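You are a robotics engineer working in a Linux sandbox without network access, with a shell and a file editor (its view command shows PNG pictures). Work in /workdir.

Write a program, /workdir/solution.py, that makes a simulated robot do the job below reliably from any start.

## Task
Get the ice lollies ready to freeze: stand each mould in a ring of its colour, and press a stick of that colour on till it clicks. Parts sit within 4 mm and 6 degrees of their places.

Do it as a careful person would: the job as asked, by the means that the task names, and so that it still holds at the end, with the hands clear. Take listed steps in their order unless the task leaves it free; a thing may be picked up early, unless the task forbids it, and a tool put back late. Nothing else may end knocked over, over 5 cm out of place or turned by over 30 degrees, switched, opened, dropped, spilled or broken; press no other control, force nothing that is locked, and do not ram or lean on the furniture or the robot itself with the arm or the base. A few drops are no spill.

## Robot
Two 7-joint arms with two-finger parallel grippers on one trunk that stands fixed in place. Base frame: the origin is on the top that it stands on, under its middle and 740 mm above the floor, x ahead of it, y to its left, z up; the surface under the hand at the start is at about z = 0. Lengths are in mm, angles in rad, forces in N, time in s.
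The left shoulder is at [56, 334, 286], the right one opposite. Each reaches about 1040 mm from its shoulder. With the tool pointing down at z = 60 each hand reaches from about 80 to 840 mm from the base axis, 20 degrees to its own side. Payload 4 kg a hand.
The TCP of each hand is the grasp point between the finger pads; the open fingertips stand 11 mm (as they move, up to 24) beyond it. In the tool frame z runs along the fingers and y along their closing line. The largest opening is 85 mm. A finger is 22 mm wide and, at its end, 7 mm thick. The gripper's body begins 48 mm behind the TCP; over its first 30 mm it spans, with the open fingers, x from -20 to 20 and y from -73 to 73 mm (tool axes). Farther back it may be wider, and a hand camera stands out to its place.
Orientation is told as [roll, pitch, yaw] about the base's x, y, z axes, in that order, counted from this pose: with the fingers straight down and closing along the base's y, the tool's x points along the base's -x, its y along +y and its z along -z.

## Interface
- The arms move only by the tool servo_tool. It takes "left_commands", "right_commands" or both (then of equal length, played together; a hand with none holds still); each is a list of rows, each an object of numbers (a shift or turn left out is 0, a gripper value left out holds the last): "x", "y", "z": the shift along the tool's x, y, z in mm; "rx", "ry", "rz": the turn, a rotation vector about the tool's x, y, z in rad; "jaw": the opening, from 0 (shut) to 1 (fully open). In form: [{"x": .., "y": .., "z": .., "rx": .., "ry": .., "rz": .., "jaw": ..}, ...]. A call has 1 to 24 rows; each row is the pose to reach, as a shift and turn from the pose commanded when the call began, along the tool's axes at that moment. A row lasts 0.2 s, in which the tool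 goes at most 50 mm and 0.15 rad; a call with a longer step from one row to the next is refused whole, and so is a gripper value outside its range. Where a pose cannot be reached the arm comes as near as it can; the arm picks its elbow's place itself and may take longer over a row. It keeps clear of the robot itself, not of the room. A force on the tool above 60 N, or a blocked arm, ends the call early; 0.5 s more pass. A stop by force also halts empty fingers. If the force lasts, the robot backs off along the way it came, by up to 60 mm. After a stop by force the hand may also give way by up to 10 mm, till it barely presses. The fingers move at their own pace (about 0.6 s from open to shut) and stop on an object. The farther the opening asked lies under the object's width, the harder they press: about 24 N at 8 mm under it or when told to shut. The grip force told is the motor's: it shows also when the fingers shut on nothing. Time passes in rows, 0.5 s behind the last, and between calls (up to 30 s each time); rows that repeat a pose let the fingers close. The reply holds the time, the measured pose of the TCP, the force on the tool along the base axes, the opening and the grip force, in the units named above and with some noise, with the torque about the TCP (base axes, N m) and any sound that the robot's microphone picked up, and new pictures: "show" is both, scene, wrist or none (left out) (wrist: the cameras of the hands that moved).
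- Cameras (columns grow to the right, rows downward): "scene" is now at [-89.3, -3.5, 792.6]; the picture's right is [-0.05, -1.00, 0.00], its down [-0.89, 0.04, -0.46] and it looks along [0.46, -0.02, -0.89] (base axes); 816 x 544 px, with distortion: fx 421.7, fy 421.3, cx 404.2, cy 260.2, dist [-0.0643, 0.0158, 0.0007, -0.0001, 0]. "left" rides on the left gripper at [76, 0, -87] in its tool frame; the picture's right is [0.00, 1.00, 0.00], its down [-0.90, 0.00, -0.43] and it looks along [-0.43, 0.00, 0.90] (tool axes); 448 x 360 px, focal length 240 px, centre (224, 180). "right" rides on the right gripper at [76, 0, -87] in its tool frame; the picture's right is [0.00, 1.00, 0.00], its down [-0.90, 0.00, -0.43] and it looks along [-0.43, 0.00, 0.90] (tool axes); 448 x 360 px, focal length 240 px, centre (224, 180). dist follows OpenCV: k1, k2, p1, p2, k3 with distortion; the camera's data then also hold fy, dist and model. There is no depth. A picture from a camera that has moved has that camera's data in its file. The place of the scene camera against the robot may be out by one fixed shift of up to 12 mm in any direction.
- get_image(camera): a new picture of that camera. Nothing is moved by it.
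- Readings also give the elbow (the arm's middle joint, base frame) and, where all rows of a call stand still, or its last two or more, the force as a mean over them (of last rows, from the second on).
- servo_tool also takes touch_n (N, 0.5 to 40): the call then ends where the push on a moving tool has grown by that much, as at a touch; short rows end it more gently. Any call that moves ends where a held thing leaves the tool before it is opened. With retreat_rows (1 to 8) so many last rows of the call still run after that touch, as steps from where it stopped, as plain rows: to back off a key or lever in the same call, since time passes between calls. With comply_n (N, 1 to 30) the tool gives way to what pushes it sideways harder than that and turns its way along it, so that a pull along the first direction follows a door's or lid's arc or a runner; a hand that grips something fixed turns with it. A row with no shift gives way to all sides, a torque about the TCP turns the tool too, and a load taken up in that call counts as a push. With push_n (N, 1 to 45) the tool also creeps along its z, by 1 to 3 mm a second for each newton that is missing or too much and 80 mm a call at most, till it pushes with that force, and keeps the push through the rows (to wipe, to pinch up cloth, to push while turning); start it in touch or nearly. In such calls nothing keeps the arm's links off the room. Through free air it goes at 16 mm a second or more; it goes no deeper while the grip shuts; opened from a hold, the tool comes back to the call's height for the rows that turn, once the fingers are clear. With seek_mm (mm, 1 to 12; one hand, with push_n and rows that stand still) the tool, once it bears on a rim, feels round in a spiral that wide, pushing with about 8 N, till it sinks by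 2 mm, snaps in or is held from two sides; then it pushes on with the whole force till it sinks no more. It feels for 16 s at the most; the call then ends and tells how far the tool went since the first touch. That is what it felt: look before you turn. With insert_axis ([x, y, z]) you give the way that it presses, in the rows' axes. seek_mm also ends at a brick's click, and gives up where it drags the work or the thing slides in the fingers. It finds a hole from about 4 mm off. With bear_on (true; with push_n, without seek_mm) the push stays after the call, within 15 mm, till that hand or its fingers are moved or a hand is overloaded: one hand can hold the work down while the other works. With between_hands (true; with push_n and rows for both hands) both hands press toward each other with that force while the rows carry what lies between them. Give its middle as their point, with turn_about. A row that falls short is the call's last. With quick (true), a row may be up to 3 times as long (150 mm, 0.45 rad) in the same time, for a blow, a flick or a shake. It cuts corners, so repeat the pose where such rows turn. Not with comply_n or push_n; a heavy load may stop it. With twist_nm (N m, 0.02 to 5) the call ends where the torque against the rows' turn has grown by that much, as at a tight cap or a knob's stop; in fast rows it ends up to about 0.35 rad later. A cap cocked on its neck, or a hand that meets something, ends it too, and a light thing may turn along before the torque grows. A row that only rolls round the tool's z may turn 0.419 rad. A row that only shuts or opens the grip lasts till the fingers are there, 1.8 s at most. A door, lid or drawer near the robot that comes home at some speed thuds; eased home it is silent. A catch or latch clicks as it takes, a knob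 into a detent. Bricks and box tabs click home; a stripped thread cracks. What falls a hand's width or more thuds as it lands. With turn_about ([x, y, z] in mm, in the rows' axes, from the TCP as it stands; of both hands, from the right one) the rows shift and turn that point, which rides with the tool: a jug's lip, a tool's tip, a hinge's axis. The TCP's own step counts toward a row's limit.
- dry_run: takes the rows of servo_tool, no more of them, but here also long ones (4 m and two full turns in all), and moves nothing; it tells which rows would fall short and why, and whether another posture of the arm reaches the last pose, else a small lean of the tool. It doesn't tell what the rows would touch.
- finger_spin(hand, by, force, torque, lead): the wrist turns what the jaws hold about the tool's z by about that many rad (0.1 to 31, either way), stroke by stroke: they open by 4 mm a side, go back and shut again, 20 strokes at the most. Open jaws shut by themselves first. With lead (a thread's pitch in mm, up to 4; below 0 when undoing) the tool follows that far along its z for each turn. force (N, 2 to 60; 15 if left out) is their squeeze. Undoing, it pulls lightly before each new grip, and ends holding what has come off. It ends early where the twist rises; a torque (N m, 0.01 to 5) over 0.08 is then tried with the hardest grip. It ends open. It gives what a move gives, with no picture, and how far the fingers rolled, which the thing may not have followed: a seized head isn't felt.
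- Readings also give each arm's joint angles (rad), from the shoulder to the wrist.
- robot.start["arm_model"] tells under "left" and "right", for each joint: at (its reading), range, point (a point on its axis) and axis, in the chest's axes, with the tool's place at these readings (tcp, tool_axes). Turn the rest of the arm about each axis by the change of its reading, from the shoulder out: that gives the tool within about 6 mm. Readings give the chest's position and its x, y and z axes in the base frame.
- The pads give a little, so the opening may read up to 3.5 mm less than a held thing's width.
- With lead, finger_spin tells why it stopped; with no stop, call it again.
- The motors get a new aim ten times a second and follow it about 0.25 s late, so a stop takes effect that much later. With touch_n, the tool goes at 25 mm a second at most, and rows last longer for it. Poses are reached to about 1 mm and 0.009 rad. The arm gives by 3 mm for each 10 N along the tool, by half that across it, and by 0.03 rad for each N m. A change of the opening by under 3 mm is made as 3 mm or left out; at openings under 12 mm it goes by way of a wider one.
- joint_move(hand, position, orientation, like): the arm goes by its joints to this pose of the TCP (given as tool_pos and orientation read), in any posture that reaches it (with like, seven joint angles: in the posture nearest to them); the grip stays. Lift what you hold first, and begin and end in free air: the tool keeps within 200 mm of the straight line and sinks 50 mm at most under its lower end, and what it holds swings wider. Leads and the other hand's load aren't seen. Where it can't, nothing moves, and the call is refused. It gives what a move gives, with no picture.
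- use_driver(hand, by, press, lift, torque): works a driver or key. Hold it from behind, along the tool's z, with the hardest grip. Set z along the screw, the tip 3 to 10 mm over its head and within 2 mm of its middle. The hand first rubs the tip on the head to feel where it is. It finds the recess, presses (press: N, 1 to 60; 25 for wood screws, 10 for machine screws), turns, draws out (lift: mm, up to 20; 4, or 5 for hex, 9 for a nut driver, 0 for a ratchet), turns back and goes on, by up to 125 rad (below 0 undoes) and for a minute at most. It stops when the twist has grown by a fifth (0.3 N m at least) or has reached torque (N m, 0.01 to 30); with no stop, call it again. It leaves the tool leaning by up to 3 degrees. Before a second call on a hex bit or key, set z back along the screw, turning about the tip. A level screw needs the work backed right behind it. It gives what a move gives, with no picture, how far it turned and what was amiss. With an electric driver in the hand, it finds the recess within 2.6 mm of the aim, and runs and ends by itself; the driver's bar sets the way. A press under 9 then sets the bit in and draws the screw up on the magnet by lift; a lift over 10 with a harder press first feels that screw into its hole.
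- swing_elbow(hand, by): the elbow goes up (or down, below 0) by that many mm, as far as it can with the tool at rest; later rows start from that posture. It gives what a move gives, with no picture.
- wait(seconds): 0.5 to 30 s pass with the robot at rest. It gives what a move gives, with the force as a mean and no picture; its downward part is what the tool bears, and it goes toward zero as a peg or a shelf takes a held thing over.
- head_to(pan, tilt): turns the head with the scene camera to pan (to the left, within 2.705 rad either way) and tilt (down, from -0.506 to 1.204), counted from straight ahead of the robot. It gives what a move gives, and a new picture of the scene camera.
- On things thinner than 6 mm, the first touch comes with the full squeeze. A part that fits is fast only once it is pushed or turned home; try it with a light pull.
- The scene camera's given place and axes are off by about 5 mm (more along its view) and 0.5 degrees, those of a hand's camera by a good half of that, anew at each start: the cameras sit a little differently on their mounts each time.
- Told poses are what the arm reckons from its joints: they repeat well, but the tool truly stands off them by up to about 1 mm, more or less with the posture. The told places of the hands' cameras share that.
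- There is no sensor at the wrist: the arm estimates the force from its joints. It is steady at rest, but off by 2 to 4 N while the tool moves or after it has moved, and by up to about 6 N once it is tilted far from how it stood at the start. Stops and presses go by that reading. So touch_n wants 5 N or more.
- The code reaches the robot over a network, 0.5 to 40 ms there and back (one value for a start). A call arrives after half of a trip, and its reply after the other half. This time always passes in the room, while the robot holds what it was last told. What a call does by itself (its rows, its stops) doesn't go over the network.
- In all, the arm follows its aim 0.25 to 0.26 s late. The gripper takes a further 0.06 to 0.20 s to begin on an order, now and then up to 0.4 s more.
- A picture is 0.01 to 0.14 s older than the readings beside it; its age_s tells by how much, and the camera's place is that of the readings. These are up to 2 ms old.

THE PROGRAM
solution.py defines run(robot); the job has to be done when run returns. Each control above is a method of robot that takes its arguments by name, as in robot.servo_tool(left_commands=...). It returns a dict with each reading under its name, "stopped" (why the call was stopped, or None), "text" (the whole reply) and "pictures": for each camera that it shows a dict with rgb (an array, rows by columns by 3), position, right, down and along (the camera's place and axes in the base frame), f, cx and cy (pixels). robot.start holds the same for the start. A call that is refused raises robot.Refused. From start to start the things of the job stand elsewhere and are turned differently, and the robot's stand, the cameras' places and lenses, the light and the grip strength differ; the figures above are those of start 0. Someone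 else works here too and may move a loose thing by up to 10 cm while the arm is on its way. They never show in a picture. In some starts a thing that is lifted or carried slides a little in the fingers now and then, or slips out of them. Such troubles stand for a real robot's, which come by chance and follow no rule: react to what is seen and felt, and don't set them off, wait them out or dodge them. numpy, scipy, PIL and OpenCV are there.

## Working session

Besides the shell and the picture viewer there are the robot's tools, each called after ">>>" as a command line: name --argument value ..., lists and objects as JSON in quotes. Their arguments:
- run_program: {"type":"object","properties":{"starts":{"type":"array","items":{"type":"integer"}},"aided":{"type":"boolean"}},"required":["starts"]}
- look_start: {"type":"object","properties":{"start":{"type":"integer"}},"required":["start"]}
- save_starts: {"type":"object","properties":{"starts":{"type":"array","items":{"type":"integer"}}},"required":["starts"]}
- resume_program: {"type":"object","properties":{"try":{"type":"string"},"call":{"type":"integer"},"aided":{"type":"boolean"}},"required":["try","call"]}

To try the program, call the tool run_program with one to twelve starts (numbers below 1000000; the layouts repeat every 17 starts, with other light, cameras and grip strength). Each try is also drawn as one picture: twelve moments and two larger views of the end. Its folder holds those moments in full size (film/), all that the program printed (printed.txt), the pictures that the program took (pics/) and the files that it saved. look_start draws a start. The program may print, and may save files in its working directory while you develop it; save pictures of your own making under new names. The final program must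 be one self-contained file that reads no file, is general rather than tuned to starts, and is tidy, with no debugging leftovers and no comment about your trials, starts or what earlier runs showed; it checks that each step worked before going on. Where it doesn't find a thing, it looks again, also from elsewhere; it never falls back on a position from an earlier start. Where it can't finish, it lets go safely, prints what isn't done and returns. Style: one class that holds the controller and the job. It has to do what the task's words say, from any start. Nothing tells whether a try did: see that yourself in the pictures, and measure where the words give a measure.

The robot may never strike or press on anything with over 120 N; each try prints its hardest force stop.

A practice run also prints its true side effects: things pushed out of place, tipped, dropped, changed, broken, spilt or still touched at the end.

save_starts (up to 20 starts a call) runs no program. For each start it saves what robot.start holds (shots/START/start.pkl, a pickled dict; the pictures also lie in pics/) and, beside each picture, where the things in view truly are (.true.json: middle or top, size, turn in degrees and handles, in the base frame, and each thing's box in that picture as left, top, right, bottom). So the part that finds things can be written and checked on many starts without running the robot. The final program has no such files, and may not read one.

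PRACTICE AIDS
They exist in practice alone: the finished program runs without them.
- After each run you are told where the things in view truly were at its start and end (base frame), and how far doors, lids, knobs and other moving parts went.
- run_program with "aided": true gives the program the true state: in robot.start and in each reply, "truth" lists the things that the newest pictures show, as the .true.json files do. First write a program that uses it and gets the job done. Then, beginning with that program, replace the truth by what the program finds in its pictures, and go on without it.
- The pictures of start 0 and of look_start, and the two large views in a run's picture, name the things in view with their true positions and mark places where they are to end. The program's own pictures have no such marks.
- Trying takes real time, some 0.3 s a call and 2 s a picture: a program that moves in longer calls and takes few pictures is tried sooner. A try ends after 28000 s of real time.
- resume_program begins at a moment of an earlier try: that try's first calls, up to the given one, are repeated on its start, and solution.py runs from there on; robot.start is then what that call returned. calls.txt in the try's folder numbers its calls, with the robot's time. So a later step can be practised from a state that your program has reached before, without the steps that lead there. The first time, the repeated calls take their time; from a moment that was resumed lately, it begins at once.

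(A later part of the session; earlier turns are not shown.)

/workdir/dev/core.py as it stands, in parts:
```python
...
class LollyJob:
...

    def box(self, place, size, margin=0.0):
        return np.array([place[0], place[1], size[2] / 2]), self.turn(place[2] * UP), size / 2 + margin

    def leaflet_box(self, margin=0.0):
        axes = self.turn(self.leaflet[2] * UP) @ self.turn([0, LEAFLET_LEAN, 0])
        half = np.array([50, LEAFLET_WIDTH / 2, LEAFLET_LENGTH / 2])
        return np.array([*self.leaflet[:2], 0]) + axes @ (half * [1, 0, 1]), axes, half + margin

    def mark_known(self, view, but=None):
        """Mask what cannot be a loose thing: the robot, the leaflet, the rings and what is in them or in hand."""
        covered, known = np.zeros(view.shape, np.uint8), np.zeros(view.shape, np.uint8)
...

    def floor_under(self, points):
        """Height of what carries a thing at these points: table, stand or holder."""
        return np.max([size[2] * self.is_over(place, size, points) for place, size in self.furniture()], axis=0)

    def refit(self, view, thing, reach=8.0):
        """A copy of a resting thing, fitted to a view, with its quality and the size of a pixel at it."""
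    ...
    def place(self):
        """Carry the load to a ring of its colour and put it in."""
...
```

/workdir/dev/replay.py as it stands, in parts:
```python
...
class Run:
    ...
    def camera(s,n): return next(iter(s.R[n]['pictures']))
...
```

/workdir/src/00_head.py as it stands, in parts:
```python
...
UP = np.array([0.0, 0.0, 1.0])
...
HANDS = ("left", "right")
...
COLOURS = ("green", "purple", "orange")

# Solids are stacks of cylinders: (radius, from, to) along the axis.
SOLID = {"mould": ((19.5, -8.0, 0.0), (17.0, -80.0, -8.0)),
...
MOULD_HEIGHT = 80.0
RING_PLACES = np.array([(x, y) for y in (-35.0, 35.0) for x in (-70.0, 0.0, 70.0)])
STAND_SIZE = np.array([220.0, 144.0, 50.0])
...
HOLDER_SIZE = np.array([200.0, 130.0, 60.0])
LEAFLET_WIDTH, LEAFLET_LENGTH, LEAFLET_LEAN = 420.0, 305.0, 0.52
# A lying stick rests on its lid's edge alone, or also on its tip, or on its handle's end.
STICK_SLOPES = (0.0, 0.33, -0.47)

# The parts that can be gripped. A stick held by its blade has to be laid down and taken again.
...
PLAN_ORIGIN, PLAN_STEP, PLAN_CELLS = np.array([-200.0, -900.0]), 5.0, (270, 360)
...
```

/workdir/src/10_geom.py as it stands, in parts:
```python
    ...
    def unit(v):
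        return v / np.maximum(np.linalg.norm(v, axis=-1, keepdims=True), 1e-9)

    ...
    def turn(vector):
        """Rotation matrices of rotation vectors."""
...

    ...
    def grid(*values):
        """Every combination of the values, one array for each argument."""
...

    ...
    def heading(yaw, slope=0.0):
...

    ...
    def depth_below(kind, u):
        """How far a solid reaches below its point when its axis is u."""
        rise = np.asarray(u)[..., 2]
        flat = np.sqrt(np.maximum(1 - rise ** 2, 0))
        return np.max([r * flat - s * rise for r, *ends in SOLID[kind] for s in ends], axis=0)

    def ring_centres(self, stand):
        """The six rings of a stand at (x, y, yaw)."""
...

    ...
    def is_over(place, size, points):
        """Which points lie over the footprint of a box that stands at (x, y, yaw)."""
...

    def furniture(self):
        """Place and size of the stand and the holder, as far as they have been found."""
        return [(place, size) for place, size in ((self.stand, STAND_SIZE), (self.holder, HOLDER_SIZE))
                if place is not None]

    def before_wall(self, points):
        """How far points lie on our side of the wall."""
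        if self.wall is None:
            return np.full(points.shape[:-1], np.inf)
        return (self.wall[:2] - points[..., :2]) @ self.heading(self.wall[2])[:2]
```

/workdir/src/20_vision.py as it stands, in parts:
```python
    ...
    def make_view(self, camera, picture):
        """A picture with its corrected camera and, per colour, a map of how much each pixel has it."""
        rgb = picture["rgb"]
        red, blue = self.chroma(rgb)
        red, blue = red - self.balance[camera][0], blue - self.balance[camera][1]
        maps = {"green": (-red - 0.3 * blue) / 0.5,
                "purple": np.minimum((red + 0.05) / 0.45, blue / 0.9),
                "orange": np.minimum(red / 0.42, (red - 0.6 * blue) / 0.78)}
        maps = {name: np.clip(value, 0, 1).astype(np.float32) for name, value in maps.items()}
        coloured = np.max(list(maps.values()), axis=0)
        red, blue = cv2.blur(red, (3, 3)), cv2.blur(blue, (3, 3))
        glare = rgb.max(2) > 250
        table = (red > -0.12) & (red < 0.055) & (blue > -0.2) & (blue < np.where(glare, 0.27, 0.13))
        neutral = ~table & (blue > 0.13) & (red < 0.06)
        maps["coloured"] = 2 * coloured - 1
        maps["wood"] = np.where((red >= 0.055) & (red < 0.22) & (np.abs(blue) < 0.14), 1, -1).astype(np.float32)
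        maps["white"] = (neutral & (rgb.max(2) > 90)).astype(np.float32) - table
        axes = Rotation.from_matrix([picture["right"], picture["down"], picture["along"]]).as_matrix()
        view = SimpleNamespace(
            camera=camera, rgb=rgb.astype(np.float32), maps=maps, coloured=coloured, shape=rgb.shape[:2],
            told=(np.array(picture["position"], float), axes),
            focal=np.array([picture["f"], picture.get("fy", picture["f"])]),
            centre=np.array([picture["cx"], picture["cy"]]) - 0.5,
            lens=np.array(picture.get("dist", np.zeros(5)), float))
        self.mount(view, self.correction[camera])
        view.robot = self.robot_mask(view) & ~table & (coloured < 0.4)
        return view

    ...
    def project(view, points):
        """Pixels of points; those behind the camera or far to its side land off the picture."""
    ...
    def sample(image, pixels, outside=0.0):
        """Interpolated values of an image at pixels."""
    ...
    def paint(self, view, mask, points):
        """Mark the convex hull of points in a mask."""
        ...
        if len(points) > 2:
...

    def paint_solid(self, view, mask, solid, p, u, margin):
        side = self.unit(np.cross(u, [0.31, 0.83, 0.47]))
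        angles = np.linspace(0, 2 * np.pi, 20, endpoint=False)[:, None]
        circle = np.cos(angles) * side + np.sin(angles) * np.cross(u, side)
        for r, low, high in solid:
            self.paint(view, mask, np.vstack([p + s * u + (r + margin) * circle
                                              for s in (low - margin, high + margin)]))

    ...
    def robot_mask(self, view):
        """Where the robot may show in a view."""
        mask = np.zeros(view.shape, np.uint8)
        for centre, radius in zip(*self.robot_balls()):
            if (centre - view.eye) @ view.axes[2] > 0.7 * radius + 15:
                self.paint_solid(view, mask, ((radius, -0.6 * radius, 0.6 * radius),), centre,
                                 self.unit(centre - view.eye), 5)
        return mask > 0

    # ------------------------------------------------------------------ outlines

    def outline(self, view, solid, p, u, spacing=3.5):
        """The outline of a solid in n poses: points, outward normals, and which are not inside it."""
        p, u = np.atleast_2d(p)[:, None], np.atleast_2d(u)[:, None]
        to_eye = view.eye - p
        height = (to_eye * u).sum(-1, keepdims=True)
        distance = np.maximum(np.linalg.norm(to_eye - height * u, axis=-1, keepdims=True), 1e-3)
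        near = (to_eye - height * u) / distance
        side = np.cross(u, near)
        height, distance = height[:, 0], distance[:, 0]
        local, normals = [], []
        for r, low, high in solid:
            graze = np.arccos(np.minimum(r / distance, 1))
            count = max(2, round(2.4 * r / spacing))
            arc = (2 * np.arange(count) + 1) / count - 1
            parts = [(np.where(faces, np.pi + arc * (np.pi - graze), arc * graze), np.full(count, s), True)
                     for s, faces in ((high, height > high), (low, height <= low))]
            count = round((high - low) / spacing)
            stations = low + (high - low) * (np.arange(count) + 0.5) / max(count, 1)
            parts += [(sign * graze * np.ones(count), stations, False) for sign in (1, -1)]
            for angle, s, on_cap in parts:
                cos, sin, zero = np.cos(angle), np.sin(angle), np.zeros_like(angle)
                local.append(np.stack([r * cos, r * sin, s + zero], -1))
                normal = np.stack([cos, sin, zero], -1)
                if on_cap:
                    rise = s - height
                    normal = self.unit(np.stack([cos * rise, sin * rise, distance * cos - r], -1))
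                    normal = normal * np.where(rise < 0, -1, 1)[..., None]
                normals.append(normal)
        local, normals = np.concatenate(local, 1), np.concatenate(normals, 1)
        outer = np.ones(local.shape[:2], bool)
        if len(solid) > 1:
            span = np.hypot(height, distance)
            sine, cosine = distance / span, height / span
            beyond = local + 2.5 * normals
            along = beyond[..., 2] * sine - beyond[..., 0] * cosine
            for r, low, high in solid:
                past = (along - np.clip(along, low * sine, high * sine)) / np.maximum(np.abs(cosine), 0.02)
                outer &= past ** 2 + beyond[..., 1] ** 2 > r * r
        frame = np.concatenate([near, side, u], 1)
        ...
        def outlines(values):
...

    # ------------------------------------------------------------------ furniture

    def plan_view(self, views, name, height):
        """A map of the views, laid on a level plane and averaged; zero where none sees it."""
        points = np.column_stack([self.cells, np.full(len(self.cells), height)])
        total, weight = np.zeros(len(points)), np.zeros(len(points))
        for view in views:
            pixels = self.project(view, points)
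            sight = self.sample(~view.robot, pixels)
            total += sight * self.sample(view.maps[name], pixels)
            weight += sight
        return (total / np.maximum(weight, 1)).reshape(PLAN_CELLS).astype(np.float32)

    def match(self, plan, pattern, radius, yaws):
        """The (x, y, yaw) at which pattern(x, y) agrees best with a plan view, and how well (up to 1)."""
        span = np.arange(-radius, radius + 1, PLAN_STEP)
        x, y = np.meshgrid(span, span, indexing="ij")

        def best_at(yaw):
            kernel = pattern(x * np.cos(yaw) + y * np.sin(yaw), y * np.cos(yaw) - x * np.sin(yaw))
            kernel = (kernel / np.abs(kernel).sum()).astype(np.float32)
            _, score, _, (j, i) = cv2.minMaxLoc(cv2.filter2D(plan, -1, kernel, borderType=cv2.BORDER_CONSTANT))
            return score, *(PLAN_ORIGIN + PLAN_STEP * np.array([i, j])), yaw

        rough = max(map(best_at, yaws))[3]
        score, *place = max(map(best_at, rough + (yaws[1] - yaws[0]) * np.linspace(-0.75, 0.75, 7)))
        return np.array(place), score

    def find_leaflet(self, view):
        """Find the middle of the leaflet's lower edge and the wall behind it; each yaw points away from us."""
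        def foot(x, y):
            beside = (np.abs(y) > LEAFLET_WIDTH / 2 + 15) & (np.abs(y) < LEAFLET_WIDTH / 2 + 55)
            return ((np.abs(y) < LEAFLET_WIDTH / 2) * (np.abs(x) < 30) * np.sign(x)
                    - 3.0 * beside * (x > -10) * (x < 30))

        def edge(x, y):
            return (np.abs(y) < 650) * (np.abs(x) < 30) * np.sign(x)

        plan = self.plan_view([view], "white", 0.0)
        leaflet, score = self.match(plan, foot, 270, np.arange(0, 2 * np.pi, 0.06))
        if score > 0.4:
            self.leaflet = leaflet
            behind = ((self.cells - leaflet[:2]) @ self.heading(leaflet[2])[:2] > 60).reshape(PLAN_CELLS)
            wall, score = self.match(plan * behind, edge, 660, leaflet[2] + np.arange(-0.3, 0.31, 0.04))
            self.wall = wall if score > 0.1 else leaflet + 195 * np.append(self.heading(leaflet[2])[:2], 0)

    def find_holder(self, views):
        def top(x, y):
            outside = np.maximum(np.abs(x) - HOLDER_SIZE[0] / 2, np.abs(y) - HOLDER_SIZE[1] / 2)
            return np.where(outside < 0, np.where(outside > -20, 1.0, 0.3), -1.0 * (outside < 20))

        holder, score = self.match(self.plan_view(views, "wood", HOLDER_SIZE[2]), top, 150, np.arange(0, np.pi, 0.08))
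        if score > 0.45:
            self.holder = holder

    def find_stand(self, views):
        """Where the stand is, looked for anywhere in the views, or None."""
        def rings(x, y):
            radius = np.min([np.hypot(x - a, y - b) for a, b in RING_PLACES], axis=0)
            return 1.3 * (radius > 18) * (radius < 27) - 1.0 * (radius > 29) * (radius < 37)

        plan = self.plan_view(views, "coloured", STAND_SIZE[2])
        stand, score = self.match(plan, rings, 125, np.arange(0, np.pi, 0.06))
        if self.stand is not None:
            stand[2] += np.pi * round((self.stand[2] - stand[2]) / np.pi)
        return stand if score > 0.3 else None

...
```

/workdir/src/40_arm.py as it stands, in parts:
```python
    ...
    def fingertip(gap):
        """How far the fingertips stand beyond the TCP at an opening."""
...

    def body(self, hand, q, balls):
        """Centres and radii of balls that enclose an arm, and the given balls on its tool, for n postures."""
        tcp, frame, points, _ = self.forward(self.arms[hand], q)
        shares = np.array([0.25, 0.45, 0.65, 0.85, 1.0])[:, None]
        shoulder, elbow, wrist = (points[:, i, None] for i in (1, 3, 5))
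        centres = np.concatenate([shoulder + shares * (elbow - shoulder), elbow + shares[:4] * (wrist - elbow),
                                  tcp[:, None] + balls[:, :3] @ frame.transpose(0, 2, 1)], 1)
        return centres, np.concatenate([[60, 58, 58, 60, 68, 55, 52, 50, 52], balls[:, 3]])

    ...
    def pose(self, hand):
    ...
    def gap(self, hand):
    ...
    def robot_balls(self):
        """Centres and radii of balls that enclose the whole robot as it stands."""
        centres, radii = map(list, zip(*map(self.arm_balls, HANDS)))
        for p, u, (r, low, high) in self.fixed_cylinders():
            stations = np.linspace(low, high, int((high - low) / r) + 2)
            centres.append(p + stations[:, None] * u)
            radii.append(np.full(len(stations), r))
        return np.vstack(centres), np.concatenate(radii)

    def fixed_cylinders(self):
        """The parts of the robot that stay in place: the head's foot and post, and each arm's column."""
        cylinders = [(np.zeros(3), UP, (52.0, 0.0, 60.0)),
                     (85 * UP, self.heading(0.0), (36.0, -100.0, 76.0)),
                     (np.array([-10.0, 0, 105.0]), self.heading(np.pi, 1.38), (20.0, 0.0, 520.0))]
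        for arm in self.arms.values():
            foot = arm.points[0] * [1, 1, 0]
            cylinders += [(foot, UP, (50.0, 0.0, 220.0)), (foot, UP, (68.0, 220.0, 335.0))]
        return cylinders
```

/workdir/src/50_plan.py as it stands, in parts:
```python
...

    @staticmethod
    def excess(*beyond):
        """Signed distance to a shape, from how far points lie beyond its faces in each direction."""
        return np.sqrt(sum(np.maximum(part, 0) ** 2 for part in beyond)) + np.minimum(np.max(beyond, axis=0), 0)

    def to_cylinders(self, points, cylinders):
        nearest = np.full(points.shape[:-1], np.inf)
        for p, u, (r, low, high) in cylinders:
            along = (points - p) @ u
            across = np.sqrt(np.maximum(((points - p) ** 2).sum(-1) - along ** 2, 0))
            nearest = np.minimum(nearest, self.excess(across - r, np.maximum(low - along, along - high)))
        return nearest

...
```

View /tmp/m.png

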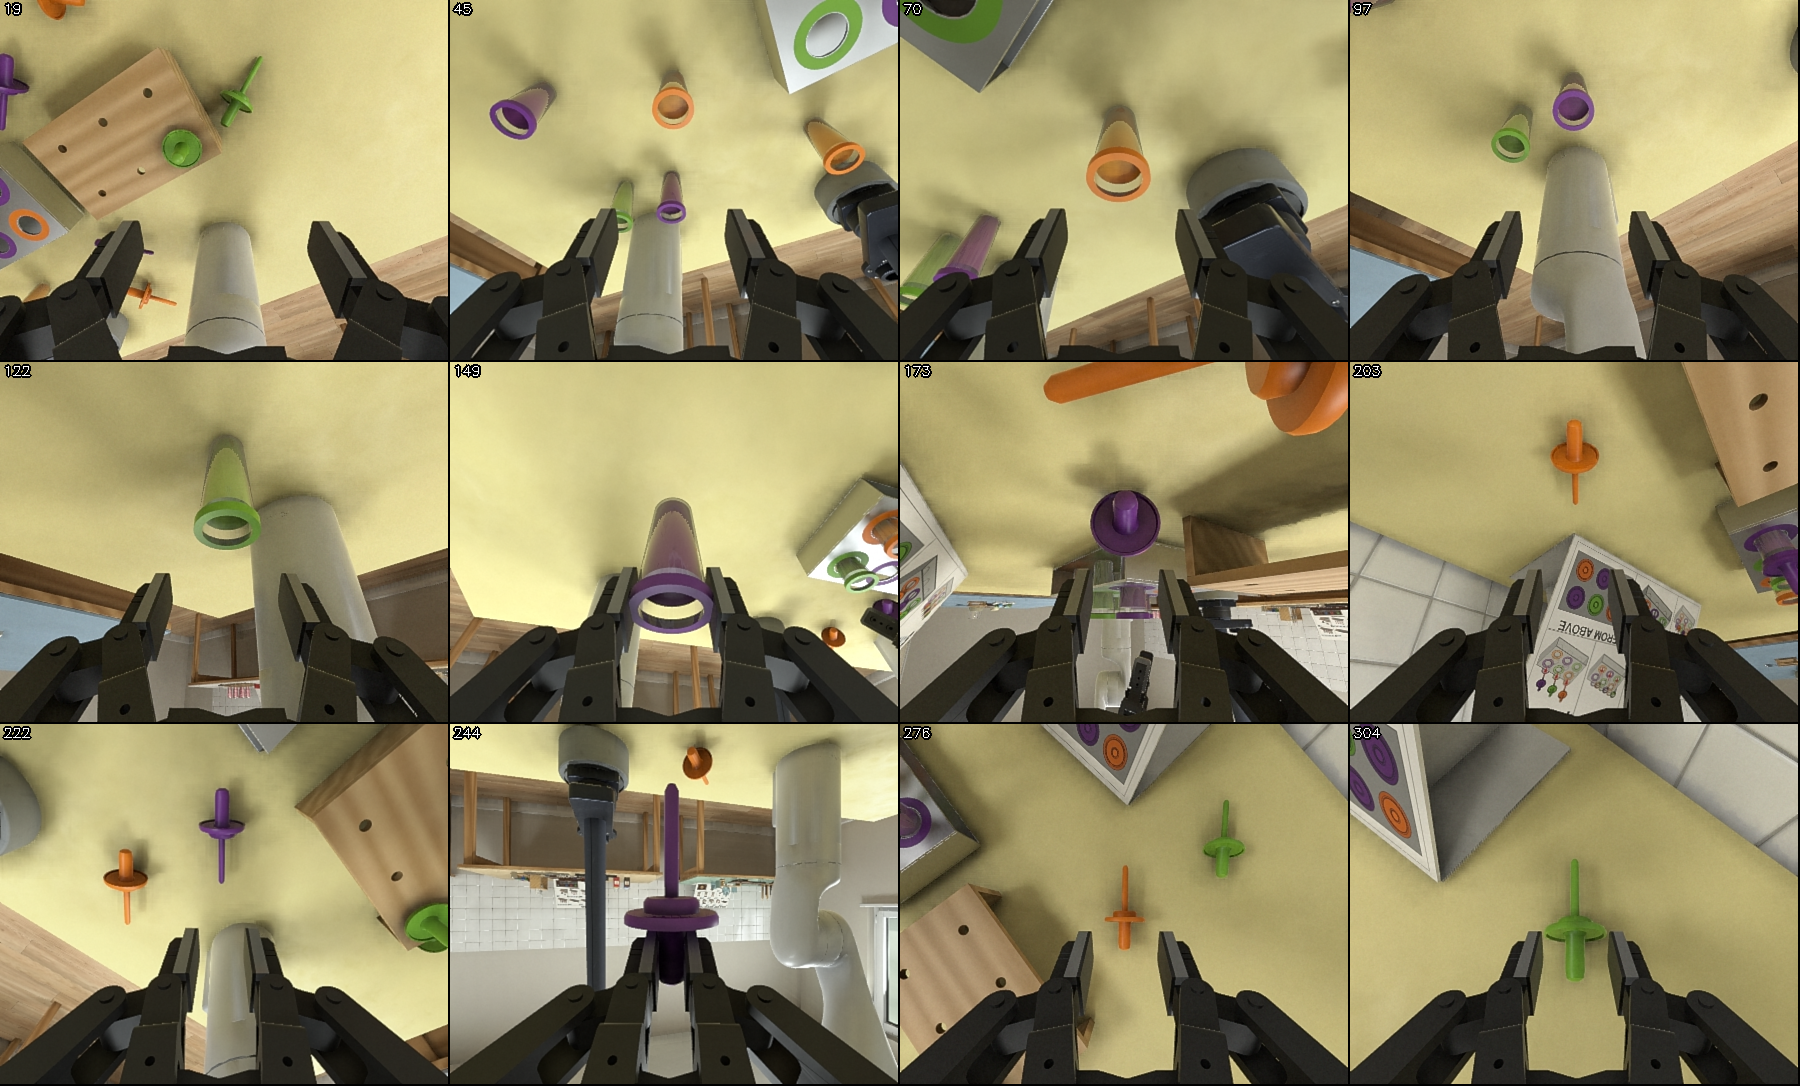

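```bash
cd /workdir; cp -r src /tmp/src_v1; python3 - <<'E'
import re
def sub(path, old, new, count=1):
    s=open(path).read(); assert old in s, (path, old); open(path,'w').write(s.replace(old,new,count))
s=open('src/00_head.py').read()
a=s.index('# Solids are stacks'); b=s.index('RING_PLACES')
s=s[:a]+'''# Solids are stacks of frusta: (from, to, radius at from, radius at to) along the axis.
RIM, BODY, JUICE = (-8.0, 0.0, 19.5, 19.5), (-80.0, -8.0, 12.0, 16.3), (-78.0, -13.0, 11.0, 15.0)
BLADE, PLUG, LID = (-59.0, -7.0, 3.3, 3.3), (-7.0, 0.0, 12.6, 13.7), (0.0, 5.0, 22.0, 23.2)
HANDLE, HANDLE_END = (5.0, 31.0, 6.9, 6.9), (31.0, 36.3, 6.9, 5.2)
RING = (0.0, 0.0, 28.0, 28.0)
SOLID = {"mould": (RIM, BODY), "stick": (BLADE, PLUG, LID, HANDLE, HANDLE_END)}
# The parts whose colour shows: of any thing, and of one that stands upright on or in something.
COLOURED = {"mould": (RIM, JUICE), "stick": SOLID["stick"]}
COLOURED_TOP = {"mould": (RIM,), "stick": (PLUG, LID, HANDLE, HANDLE_END)}
# How things rest: the kind, the slope of the axis, and how unusual that is.
RESTS = (("mould", np.pi / 2, 0.0), ("mould", 0.104, 0.06), ("stick", np.pi / 2, 0.0), ("stick", 0.0, 0.0),
         ("stick", 0.32, 0.04), ("stick", -0.48, 0.04), ("stick", -np.pi / 2, 0.08))

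'''+s[b:]
s=s.replace('''# A lying stick rests on its lid's edge alone, or also on its tip, or on its handle's end.
STICK_SLOPES = (0.0, 0.33, -0.47)
''','')
open('src/00_head.py','w').write(s)

sub('src/10_geom.py','''        return np.max([r * flat - s * rise for r, *ends in SOLID[kind] for s in ends], axis=0)
''','''        return np.max([part[2 + end] * flat - part[end] * rise for part in SOLID[kind] for end in (0, 1)], axis=0)

    @staticmethod
    def variances(*spreads):
        """The covariance of independent parameters."""
        return np.diag(np.square(np.hstack(spreads).astype(float)))

    @staticmethod
    def merge(old, old_covariance, new, new_covariance):
        """Join two estimates and their covariances; if they cannot both be right, the new one counts."""
        weight = np.linalg.inv(old_covariance + new_covariance)
        if (new - old) @ weight @ (new - old) > 14:
            return new, new_covariance
        return old + old_covariance @ weight @ (new - old), old_covariance @ weight @ new_covariance
''')
sub('src/10_geom.py','''    def furniture(self):''','''    def box(self, place, size, margin=0.0):
        """Centre, axes and half sizes of a box that stands at (x, y, yaw)."""
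        return np.array([place[0], place[1], size[2] / 2]), self.turn(place[2] * UP), size / 2 + margin

    def leaflet_box(self, margin=0.0):
        axes = self.turn(self.leaflet[2] * UP) @ self.turn([0, LEAFLET_LEAN, 0])
        half = np.array([50, LEAFLET_WIDTH / 2, LEAFLET_LENGTH / 2])
        return np.array([*self.leaflet[:2], 0]) + axes @ (half * [1, 0, 1]), axes, half + margin

    def furniture(self):''')
sub('src/10_geom.py','''    def before_wall(''','''    def floor_under(self, points):
        """Height of what carries a thing at these points: table, stand or holder."""
        return np.max([size[2] * self.is_over(place, size, points) for place, size in self.furniture()], axis=0)

    def before_wall(''')

s=open('src/20_vision.py').read()
a=s.index('        maps = {"green": (-red - 0.3'); b=s.index('        axes = Rotation.from_matrix([picture["right"]')
s=s[:a]+'''        maps = {"green": (-red - 0.1 * blue) / 0.38,
                "purple": np.minimum((red + 0.03) / 0.3, blue / 0.85),
                "orange": np.minimum((red - 0.1) / 0.3, (red - 0.6 * blue - 0.1) / 0.6),
                "wood": np.minimum(red, 0.36 - red + 0.5 * blue) / 0.12 * (blue < 0.3)}
        maps = {name: np.clip(value, 0, 1).astype(np.float32) for name, value in maps.items()}
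        maps["coloured"] = np.max([maps[colour] for colour in COLOURS], axis=0)
        red, blue = cv2.blur(red, (3, 3)), cv2.blur(blue, (3, 3))
        glare = rgb.max(2) > 250
        table = (red > -0.12) & (red < 0.055) & (blue > -0.2) & (blue < np.where(glare, 0.27, 0.13))
        white = ~table & (blue > 0.13) & (red < 0.06) & (rgb.max(2) > 90)
        maps["white"] = (1 + white.astype(np.float32) - table) / 2
'''+s[b:]
s=s.replace('maps=maps, coloured=coloured, shape','maps=maps, shape').replace('~table & (coloured < 0.4)','~table & (maps["coloured"] < 0.4)')
s=s.replace('''    @staticmethod
    def on_plane(''','''    @staticmethod
    def scale(view, points):
        """Pixels per millimetre at points."""
        return view.focal[0] / np.linalg.norm(points - view.eye, axis=-1)

    @staticmethod
    def on_plane(''')
s=s.replace('''        for r, low, high in solid:
            self.paint(view, mask, np.vstack([p + s * u + (r + margin) * circle
                                              for s in (low - margin, high + margin)]))''','''        for low, high, r_low, r_high in solid:
            self.paint(view, mask, np.vstack([p + (low - margin) * u + (r_low + margin) * circle,
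                                              p + (high + margin) * u + (r_high + margin) * circle]))''')
s=s.replace('''((radius, -0.6 * radius, 0.6 * radius),), centre,''','''((-0.6 * radius, 0.6 * radius, radius, radius),), centre,''')
a=s.index('    # ------------------------------------------------------------------ outlines'); b=s.index('    # ------------------------------------------------------------------ furniture')
s=s[:a]+'''    # ------------------------------------------------------------------ outlines

    def outline(self, view, solid, p, u, spacing):
        """The outline of a solid in n poses: points, outward normals, and which are not inside it."""
        p, u = np.atleast_2d(p)[:, None], np.atleast_2d(u)[:, None]
        to_eye = view.eye - p
        height = (to_eye * u).sum(-1, keepdims=True)
        distance = np.maximum(np.linalg.norm(to_eye - height * u, axis=-1, keepdims=True), 1e-3)
        near = (to_eye - height * u) / distance
        frame = np.concatenate([near, np.cross(u, near), u], 1)
        height, distance = height[:, 0], distance[:, 0]
        local, normals = [], []
        for low, high, r_low, r_high in solid:
            flare = (r_high - r_low) / (high - low) if high > low else 0.0
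            graze = np.arccos(np.clip((r_low + flare * (height - low)) / distance, -1, 1))
            count = max(2, round(2.4 * r_high / spacing))
            arc = (2 * np.arange(count) + 1) / count - 1
            for s, r, faces in ((high, r_high, height > high), (low, r_low, height <= low)):
                angle = np.where(faces, np.pi + arc * (np.pi - graze), arc * graze)
                cos, sin, rise = np.cos(angle), np.sin(angle), s - height
                local.append(np.stack([r * cos, r * sin, np.full_like(cos, s)], -1))
                normals.append(np.stack([cos * rise, sin * rise, distance * cos - r], -1)
                               * np.where(rise < 0, -1, 1)[..., None])
            count = round((high - low) / spacing)
            s = np.tile(low + (high - low) * (np.arange(count) + 0.5) / max(count, 1), 2)
            angle, r = graze * np.repeat([1, -1], count), r_low + flare * (s - low)
            cos, sin = np.cos(angle), np.sin(angle)
            local.append(np.stack([r * cos, r * sin, s + 0 * cos], -1))
            normals.append(np.stack([cos, sin, np.full_like(cos, -flare)], -1))
        local, normals = np.concatenate(local, 1), self.unit(np.concatenate(normals, 1))
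        outer = np.ones(local.shape[:2], bool)
        if len(solid) > 1:
            x, y, z = np.moveaxis(local + 2.5 * normals, -1, 0)
            x, z = x - distance, z - height + 1e-6
            closest = height - z * distance * x / (x * x + y * y + 1e-9)
            for low, high, r_low, r_high in solid:
                s = np.clip(closest, low, high)
                share, r = (s - height) / z, r_low + (r_high - r_low) * (s - low) / (high - low)
                outer &= (distance + share * x) ** 2 + (share * y) ** 2 > r * r
        return p + local @ frame, normals @ frame, outer

    def in_front(self, view, points):
        """Which points are not hidden by the stand, the holder or the fingers before the camera."""
        clear = np.ones(points.shape[:-1], bool)
        for centre, axes, half in view.fingers + [self.box(*piece, -1.5) for piece in self.furniture()]:
            eye, ray = (view.eye - centre) @ axes, (points - view.eye) @ axes + 1e-9
            middle, extent = -eye / ray, np.abs(half / ray)
            clear &= (middle - extent).max(-1) > np.minimum((middle + extent).min(-1), 1.0)
        return clear

    def flanks(self, view, points, normals):
        """The pixels just inside and just outside of outline points."""
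        pixel = 1 / self.scale(view, points)[..., None]
        return self.project(view, points - 2.2 * normals), self.project(view, points + (1.8 + 0.8 * pixel) * normals)

    def in_sight(self, view, colour, points, inside, outside):
        """Which outline points can show an edge: not hidden, and not before something of the same colour."""
        return (self.in_front(view, points) * (1 - self.sample(view.hidden[colour], inside, 1.0))
                * (1 - self.sample(view.backdrop[colour], outside, 1.0)))

    def contrast(self, view, colour, solid, p, u, spacing=3.0):
        """For n poses: how well the colour fills the outline and stops at it, and the share in sight."""
        points, normals, outer = self.outline(view, solid, p, u, spacing)
        inside, outside = self.flanks(view, points, normals)
        sight = outer * self.in_sight(view, colour, points, inside, outside)
        step = self.sample(view.maps[colour], inside) - self.sample(view.maps[colour], outside)
        step = (0.75 * np.clip(step / 0.4, -1, 1) + 0.25 * step) * sight
        return step.sum(1) / (sight.sum(1) + 0.06 * outer.sum(1)), sight.sum(1) / outer.sum(1)

    def find_edges(self, view, colour, pixels, normals, reach):
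        """How far along its normal from each pixel the colour ends, and how clearly."""
        offsets = np.arange(-reach - 1.5, reach + 1.51, 0.5)
        profile = self.sample(view.maps[colour], pixels[:, None] + offsets[:, None] * normals[:, None], np.nan)
        drop = np.nan_to_num(profile[:, :-6] - profile[:, 6:])
        offsets = offsets[3:-3]
        best = (np.minimum(drop, 0.3 + drop / 2) * (1 - 0.35 * (offsets / reach) ** 2)).argmax(1)
        across = offsets[best][:, None] + np.linspace(-2, 2, 9)
        rgb = self.sample(view.rgb, pixels[:, None] + across[..., None] * normals[:, None])
        change = rgb[:, :1] - rgb[:, -1:]
        share = np.clip(((rgb - rgb[:, -1:]) * change).sum(-1) / ((change ** 2).sum(-1) + 1), 0, 1)
        return across[:, 0] + 0.5 * (share.sum(1) - 0.5), drop[np.arange(len(best)), best]

    def fit(self, outlines, start, covariance, reach):
        """Move parameters from an uncertain start until their outlines lie on colour edges.

        outlines(parameters) lists (view, colour, points, normals, usable), one entry a view. Each view
        may also shift and swell its edges a little. Returns the parameters, their new covariance and
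        the share of the usable points that an edge supports.
        """
        basis, count = np.linalg.cholesky(covariance), len(start)
        x = np.zeros(count + 3 * len(outlines(start)))
        for search in (reach, reach, reach / 2, reach / 4, 0):
            values, rows = start + basis @ x[:count], []
            nudged = [[self.project(view, points) for view, _, points, _, _ in outlines(values + 0.01 * column)]
                      for column in basis.T]
            for k, (view, colour, points, normals, usable) in enumerate(outlines(values)):
                pixels, scale = self.project(view, points), self.scale(view, points.mean(0))
                normals = self.unit(self.project(view, points + 0.5 * normals) - pixels)
                noise, own = np.hypot(0.6, 0.5 * scale), slice(count + 3 * k, count + 3 * k + 3)
                rates = np.zeros((len(points), len(x)))
                rates[:, :count] = np.column_stack([((moved[k] - pixels) * normals).sum(1) / 0.01 for moved in nudged])
                rates[:, own] = noise * np.column_stack([1.3 * normals, np.full(len(points), 0.4)])
                pixels = pixels + (rates[:, own] @ x[own])[:, None] * normals
                width = np.ceil(max(2.5 * noise, search * scale))
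                error, clarity = self.find_edges(view, colour, pixels, normals, width)
                weight = usable * np.clip((clarity - 0.12) / 0.2, 0, 1)
                rows.append((rates / noise, error / noise, np.full(len(error), width / noise), usable, weight,
                             weight / max(weight.sum() / 40, 1)))
            rates, errors, widths, usable, weights, shares = map(np.concatenate, zip(*rows))
            step = np.zeros(len(x))
            for softness in (1.0, 0.5, 0.25, 0.25):
                trust = shares / (1 + ((errors - rates @ step) / np.maximum(softness * widths, 1.5)) ** 2) ** 2
                information = rates.T @ (trust[:, None] * rates) + np.eye(len(x))
                step = np.linalg.solve(information, rates.T @ (trust * errors) - x)
            x = x + step
        support = (weights * (np.abs(errors - rates @ step) < 1.5)).sum() / (usable.sum() + 3)
        return start + basis @ x[:count], basis @ np.linalg.inv(information)[:count, :count] @ basis.T, support

    def solid_outline(self, view, colour, solid, p, u):
        """The entry for fit of a solid in a view."""
        points, normals, outer = (part[0] for part in self.outline(view, solid, p, self.unit(u), 2.0))
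        usable = outer * self.in_sight(view, colour, points, *self.flanks(view, points, normals))
        return view, colour, points, normals, usable

    def stand_outline(self, view, stand):
        """The entry for fit of the stand's rings in a view."""
        points, normals, _ = self.outline(view, (RING,), self.ring_centres(stand), np.tile(UP, (6, 1)), 3.5)
        points, normals = points.reshape(-1, 3), normals.reshape(-1, 3)
        return view, "coloured", points, normals, 1 - self.sample(view.covered, self.project(view, points), 1.0)

    def holder_outline(self, view, holder):
        """The entry for fit of those edges of the holder's top that are turned away from the camera."""
        centre, axes, half = self.box(holder, HOLDER_SIZE)
        side, along = self.grid(np.arange(4) * np.pi / 2, np.linspace(-0.9, 0.9, 25))
        normals = self.heading(side)
        points = centre + ((normals + along[:, None] * np.cross(UP, normals) + UP) * half) @ axes.T
        normals = normals @ axes.T
        free = 1 - self.sample(view.covered | (view.maps["coloured"] > 0.5), self.project(view, points), 1.0)
        return view, "wood", points, normals, free * (((points - view.eye) * normals).sum(1) > 0)

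'''+s[b:]
s=s.replace('''        """A map of the views, laid on a level plane and averaged; zero where none sees it."""''','''        """A map of the views, laid on a level plane and averaged, from -1 to 1; 0 where none sees it."""''')
s=s.replace('total += sight * self.sample(view.maps[name], pixels)','total += sight * (2 * self.sample(view.maps[name], pixels) - 1)')
s=s.replace('''    def find_holder(self, views):
''','''    def find_holder(self, view):
        """Where the holder is, looked for anywhere in a view, or None."""
''').replace('''self.match(self.plan_view(views, "wood", HOLDER_SIZE[2]), top, 150, np.arange(0, np.pi, 0.08))
        if score > 0.45:
            self.holder = holder
''','''self.match(self.plan_view(view, "wood", HOLDER_SIZE[2]), top, 150, np.arange(0, np.pi, 0.08))
        return holder if score > 0.45 else None
''')
a=s.index('    def plan_view('); b=s.index('    def match(')
s=s[:a]+'''    def plan_view(self, view, name, height):
        """A map of a view laid on a level plane, from -1 to 1; 0 where the view does not show the plane."""
        pixels = self.project(view, np.column_stack([self.cells, np.full(len(self.cells), height)]))
        return self.sample((2 * view.maps[name] - 1) * ~view.robot, pixels).reshape(PLAN_CELLS)

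'''+s[b:]
s=s.replace('self.plan_view([view], ','self.plan_view(view, ').replace('def find_stand(self, views):','def find_stand(self, view):').replace('anywhere in the views','anywhere in a view').replace('self.plan_view(views, "coloured"','self.plan_view(view, "coloured"')
s=s.replace('''            camera=camera, rgb=''','''            camera=camera, fingers=self.finger_boxes(camera) if camera in HANDS else [],
            rgb=''')
open('src/20_vision.py','w').write(s)

sub('src/40_arm.py','''    def body(self''','''    def finger_boxes(self, hand):
        """Boxes round a hand's two fingers as they stand."""
        (p, R), gap = self.pose(hand), self.gap(hand)
        return [(p + R @ [0, side * (gap / 2 + 4.5), self.fingertip(gap) - 29], R, np.array([12.0, 5.0, 30.0]))
                for side in (-1, 1)]

    def body(self''')
sub('src/40_arm.py','for p, u, (r, low, high) in self.fixed_cylinders():','for p, u, (low, high, r, _) in self.fixed_cylinders():')
s=open('src/40_arm.py').read()
a=s.index('        cylinders = [(np.zeros(3)'); b=s.index('        return cylinders')
s=s[:a]+'''        cylinders = [(np.zeros(3), UP, (0.0, 60.0, 52.0, 52.0)),
                     (85 * UP, self.heading(0.0), (-100.0, 76.0, 36.0, 36.0)),
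                     (np.array([-10.0, 0, 105.0]), self.heading(np.pi, 1.38), (0.0, 520.0, 20.0, 20.0))]
        for arm in self.arms.values():
            foot = arm.points[0] * [1, 1, 0]
            cylinders += [(foot, UP, (0.0, 220.0, 50.0, 50.0)), (foot, UP, (220.0, 335.0, 68.0, 68.0))]
'''+s[b:]
open('src/40_arm.py','w').write(s.rstrip()+'\n')
sub('src/50_plan.py','''        for p, u, (r, low, high) in cylinders:''','''        for p, u, (low, high, *radii) in cylinders:''')
sub('src/50_plan.py','self.excess(across - r, ','self.excess(across - max(radii), ')
E
grep -n "COLOURED\|OPAQUE\|MOULD_HEIGHT\|STICK_SLOPES" src/*.py | cut -c1-140
```

```text
src/00_head.py:30:COLOURED = {"mould": (RIM, JUICE), "stick": SOLID["stick"]}
src/00_head.py:31:COLOURED_TOP = {"mould": (RIM,), "stick": (PLUG, LID, HANDLE, HANDLE_END)}
src/30_things.py:25:                self.paint_solid(view, rings, OPAQUE["ring"], centre, UP, slack + 1)
src/30_things.py:65:        families = [("mould", UP[None], MOULD_HEIGHT, 0.0, solid, 2.0),
src/30_things.py:68:                     for slope in STICK_SLOPES for floor in (0.0, STAND_SIZE[2], HOLDER_SIZE[2])]
```

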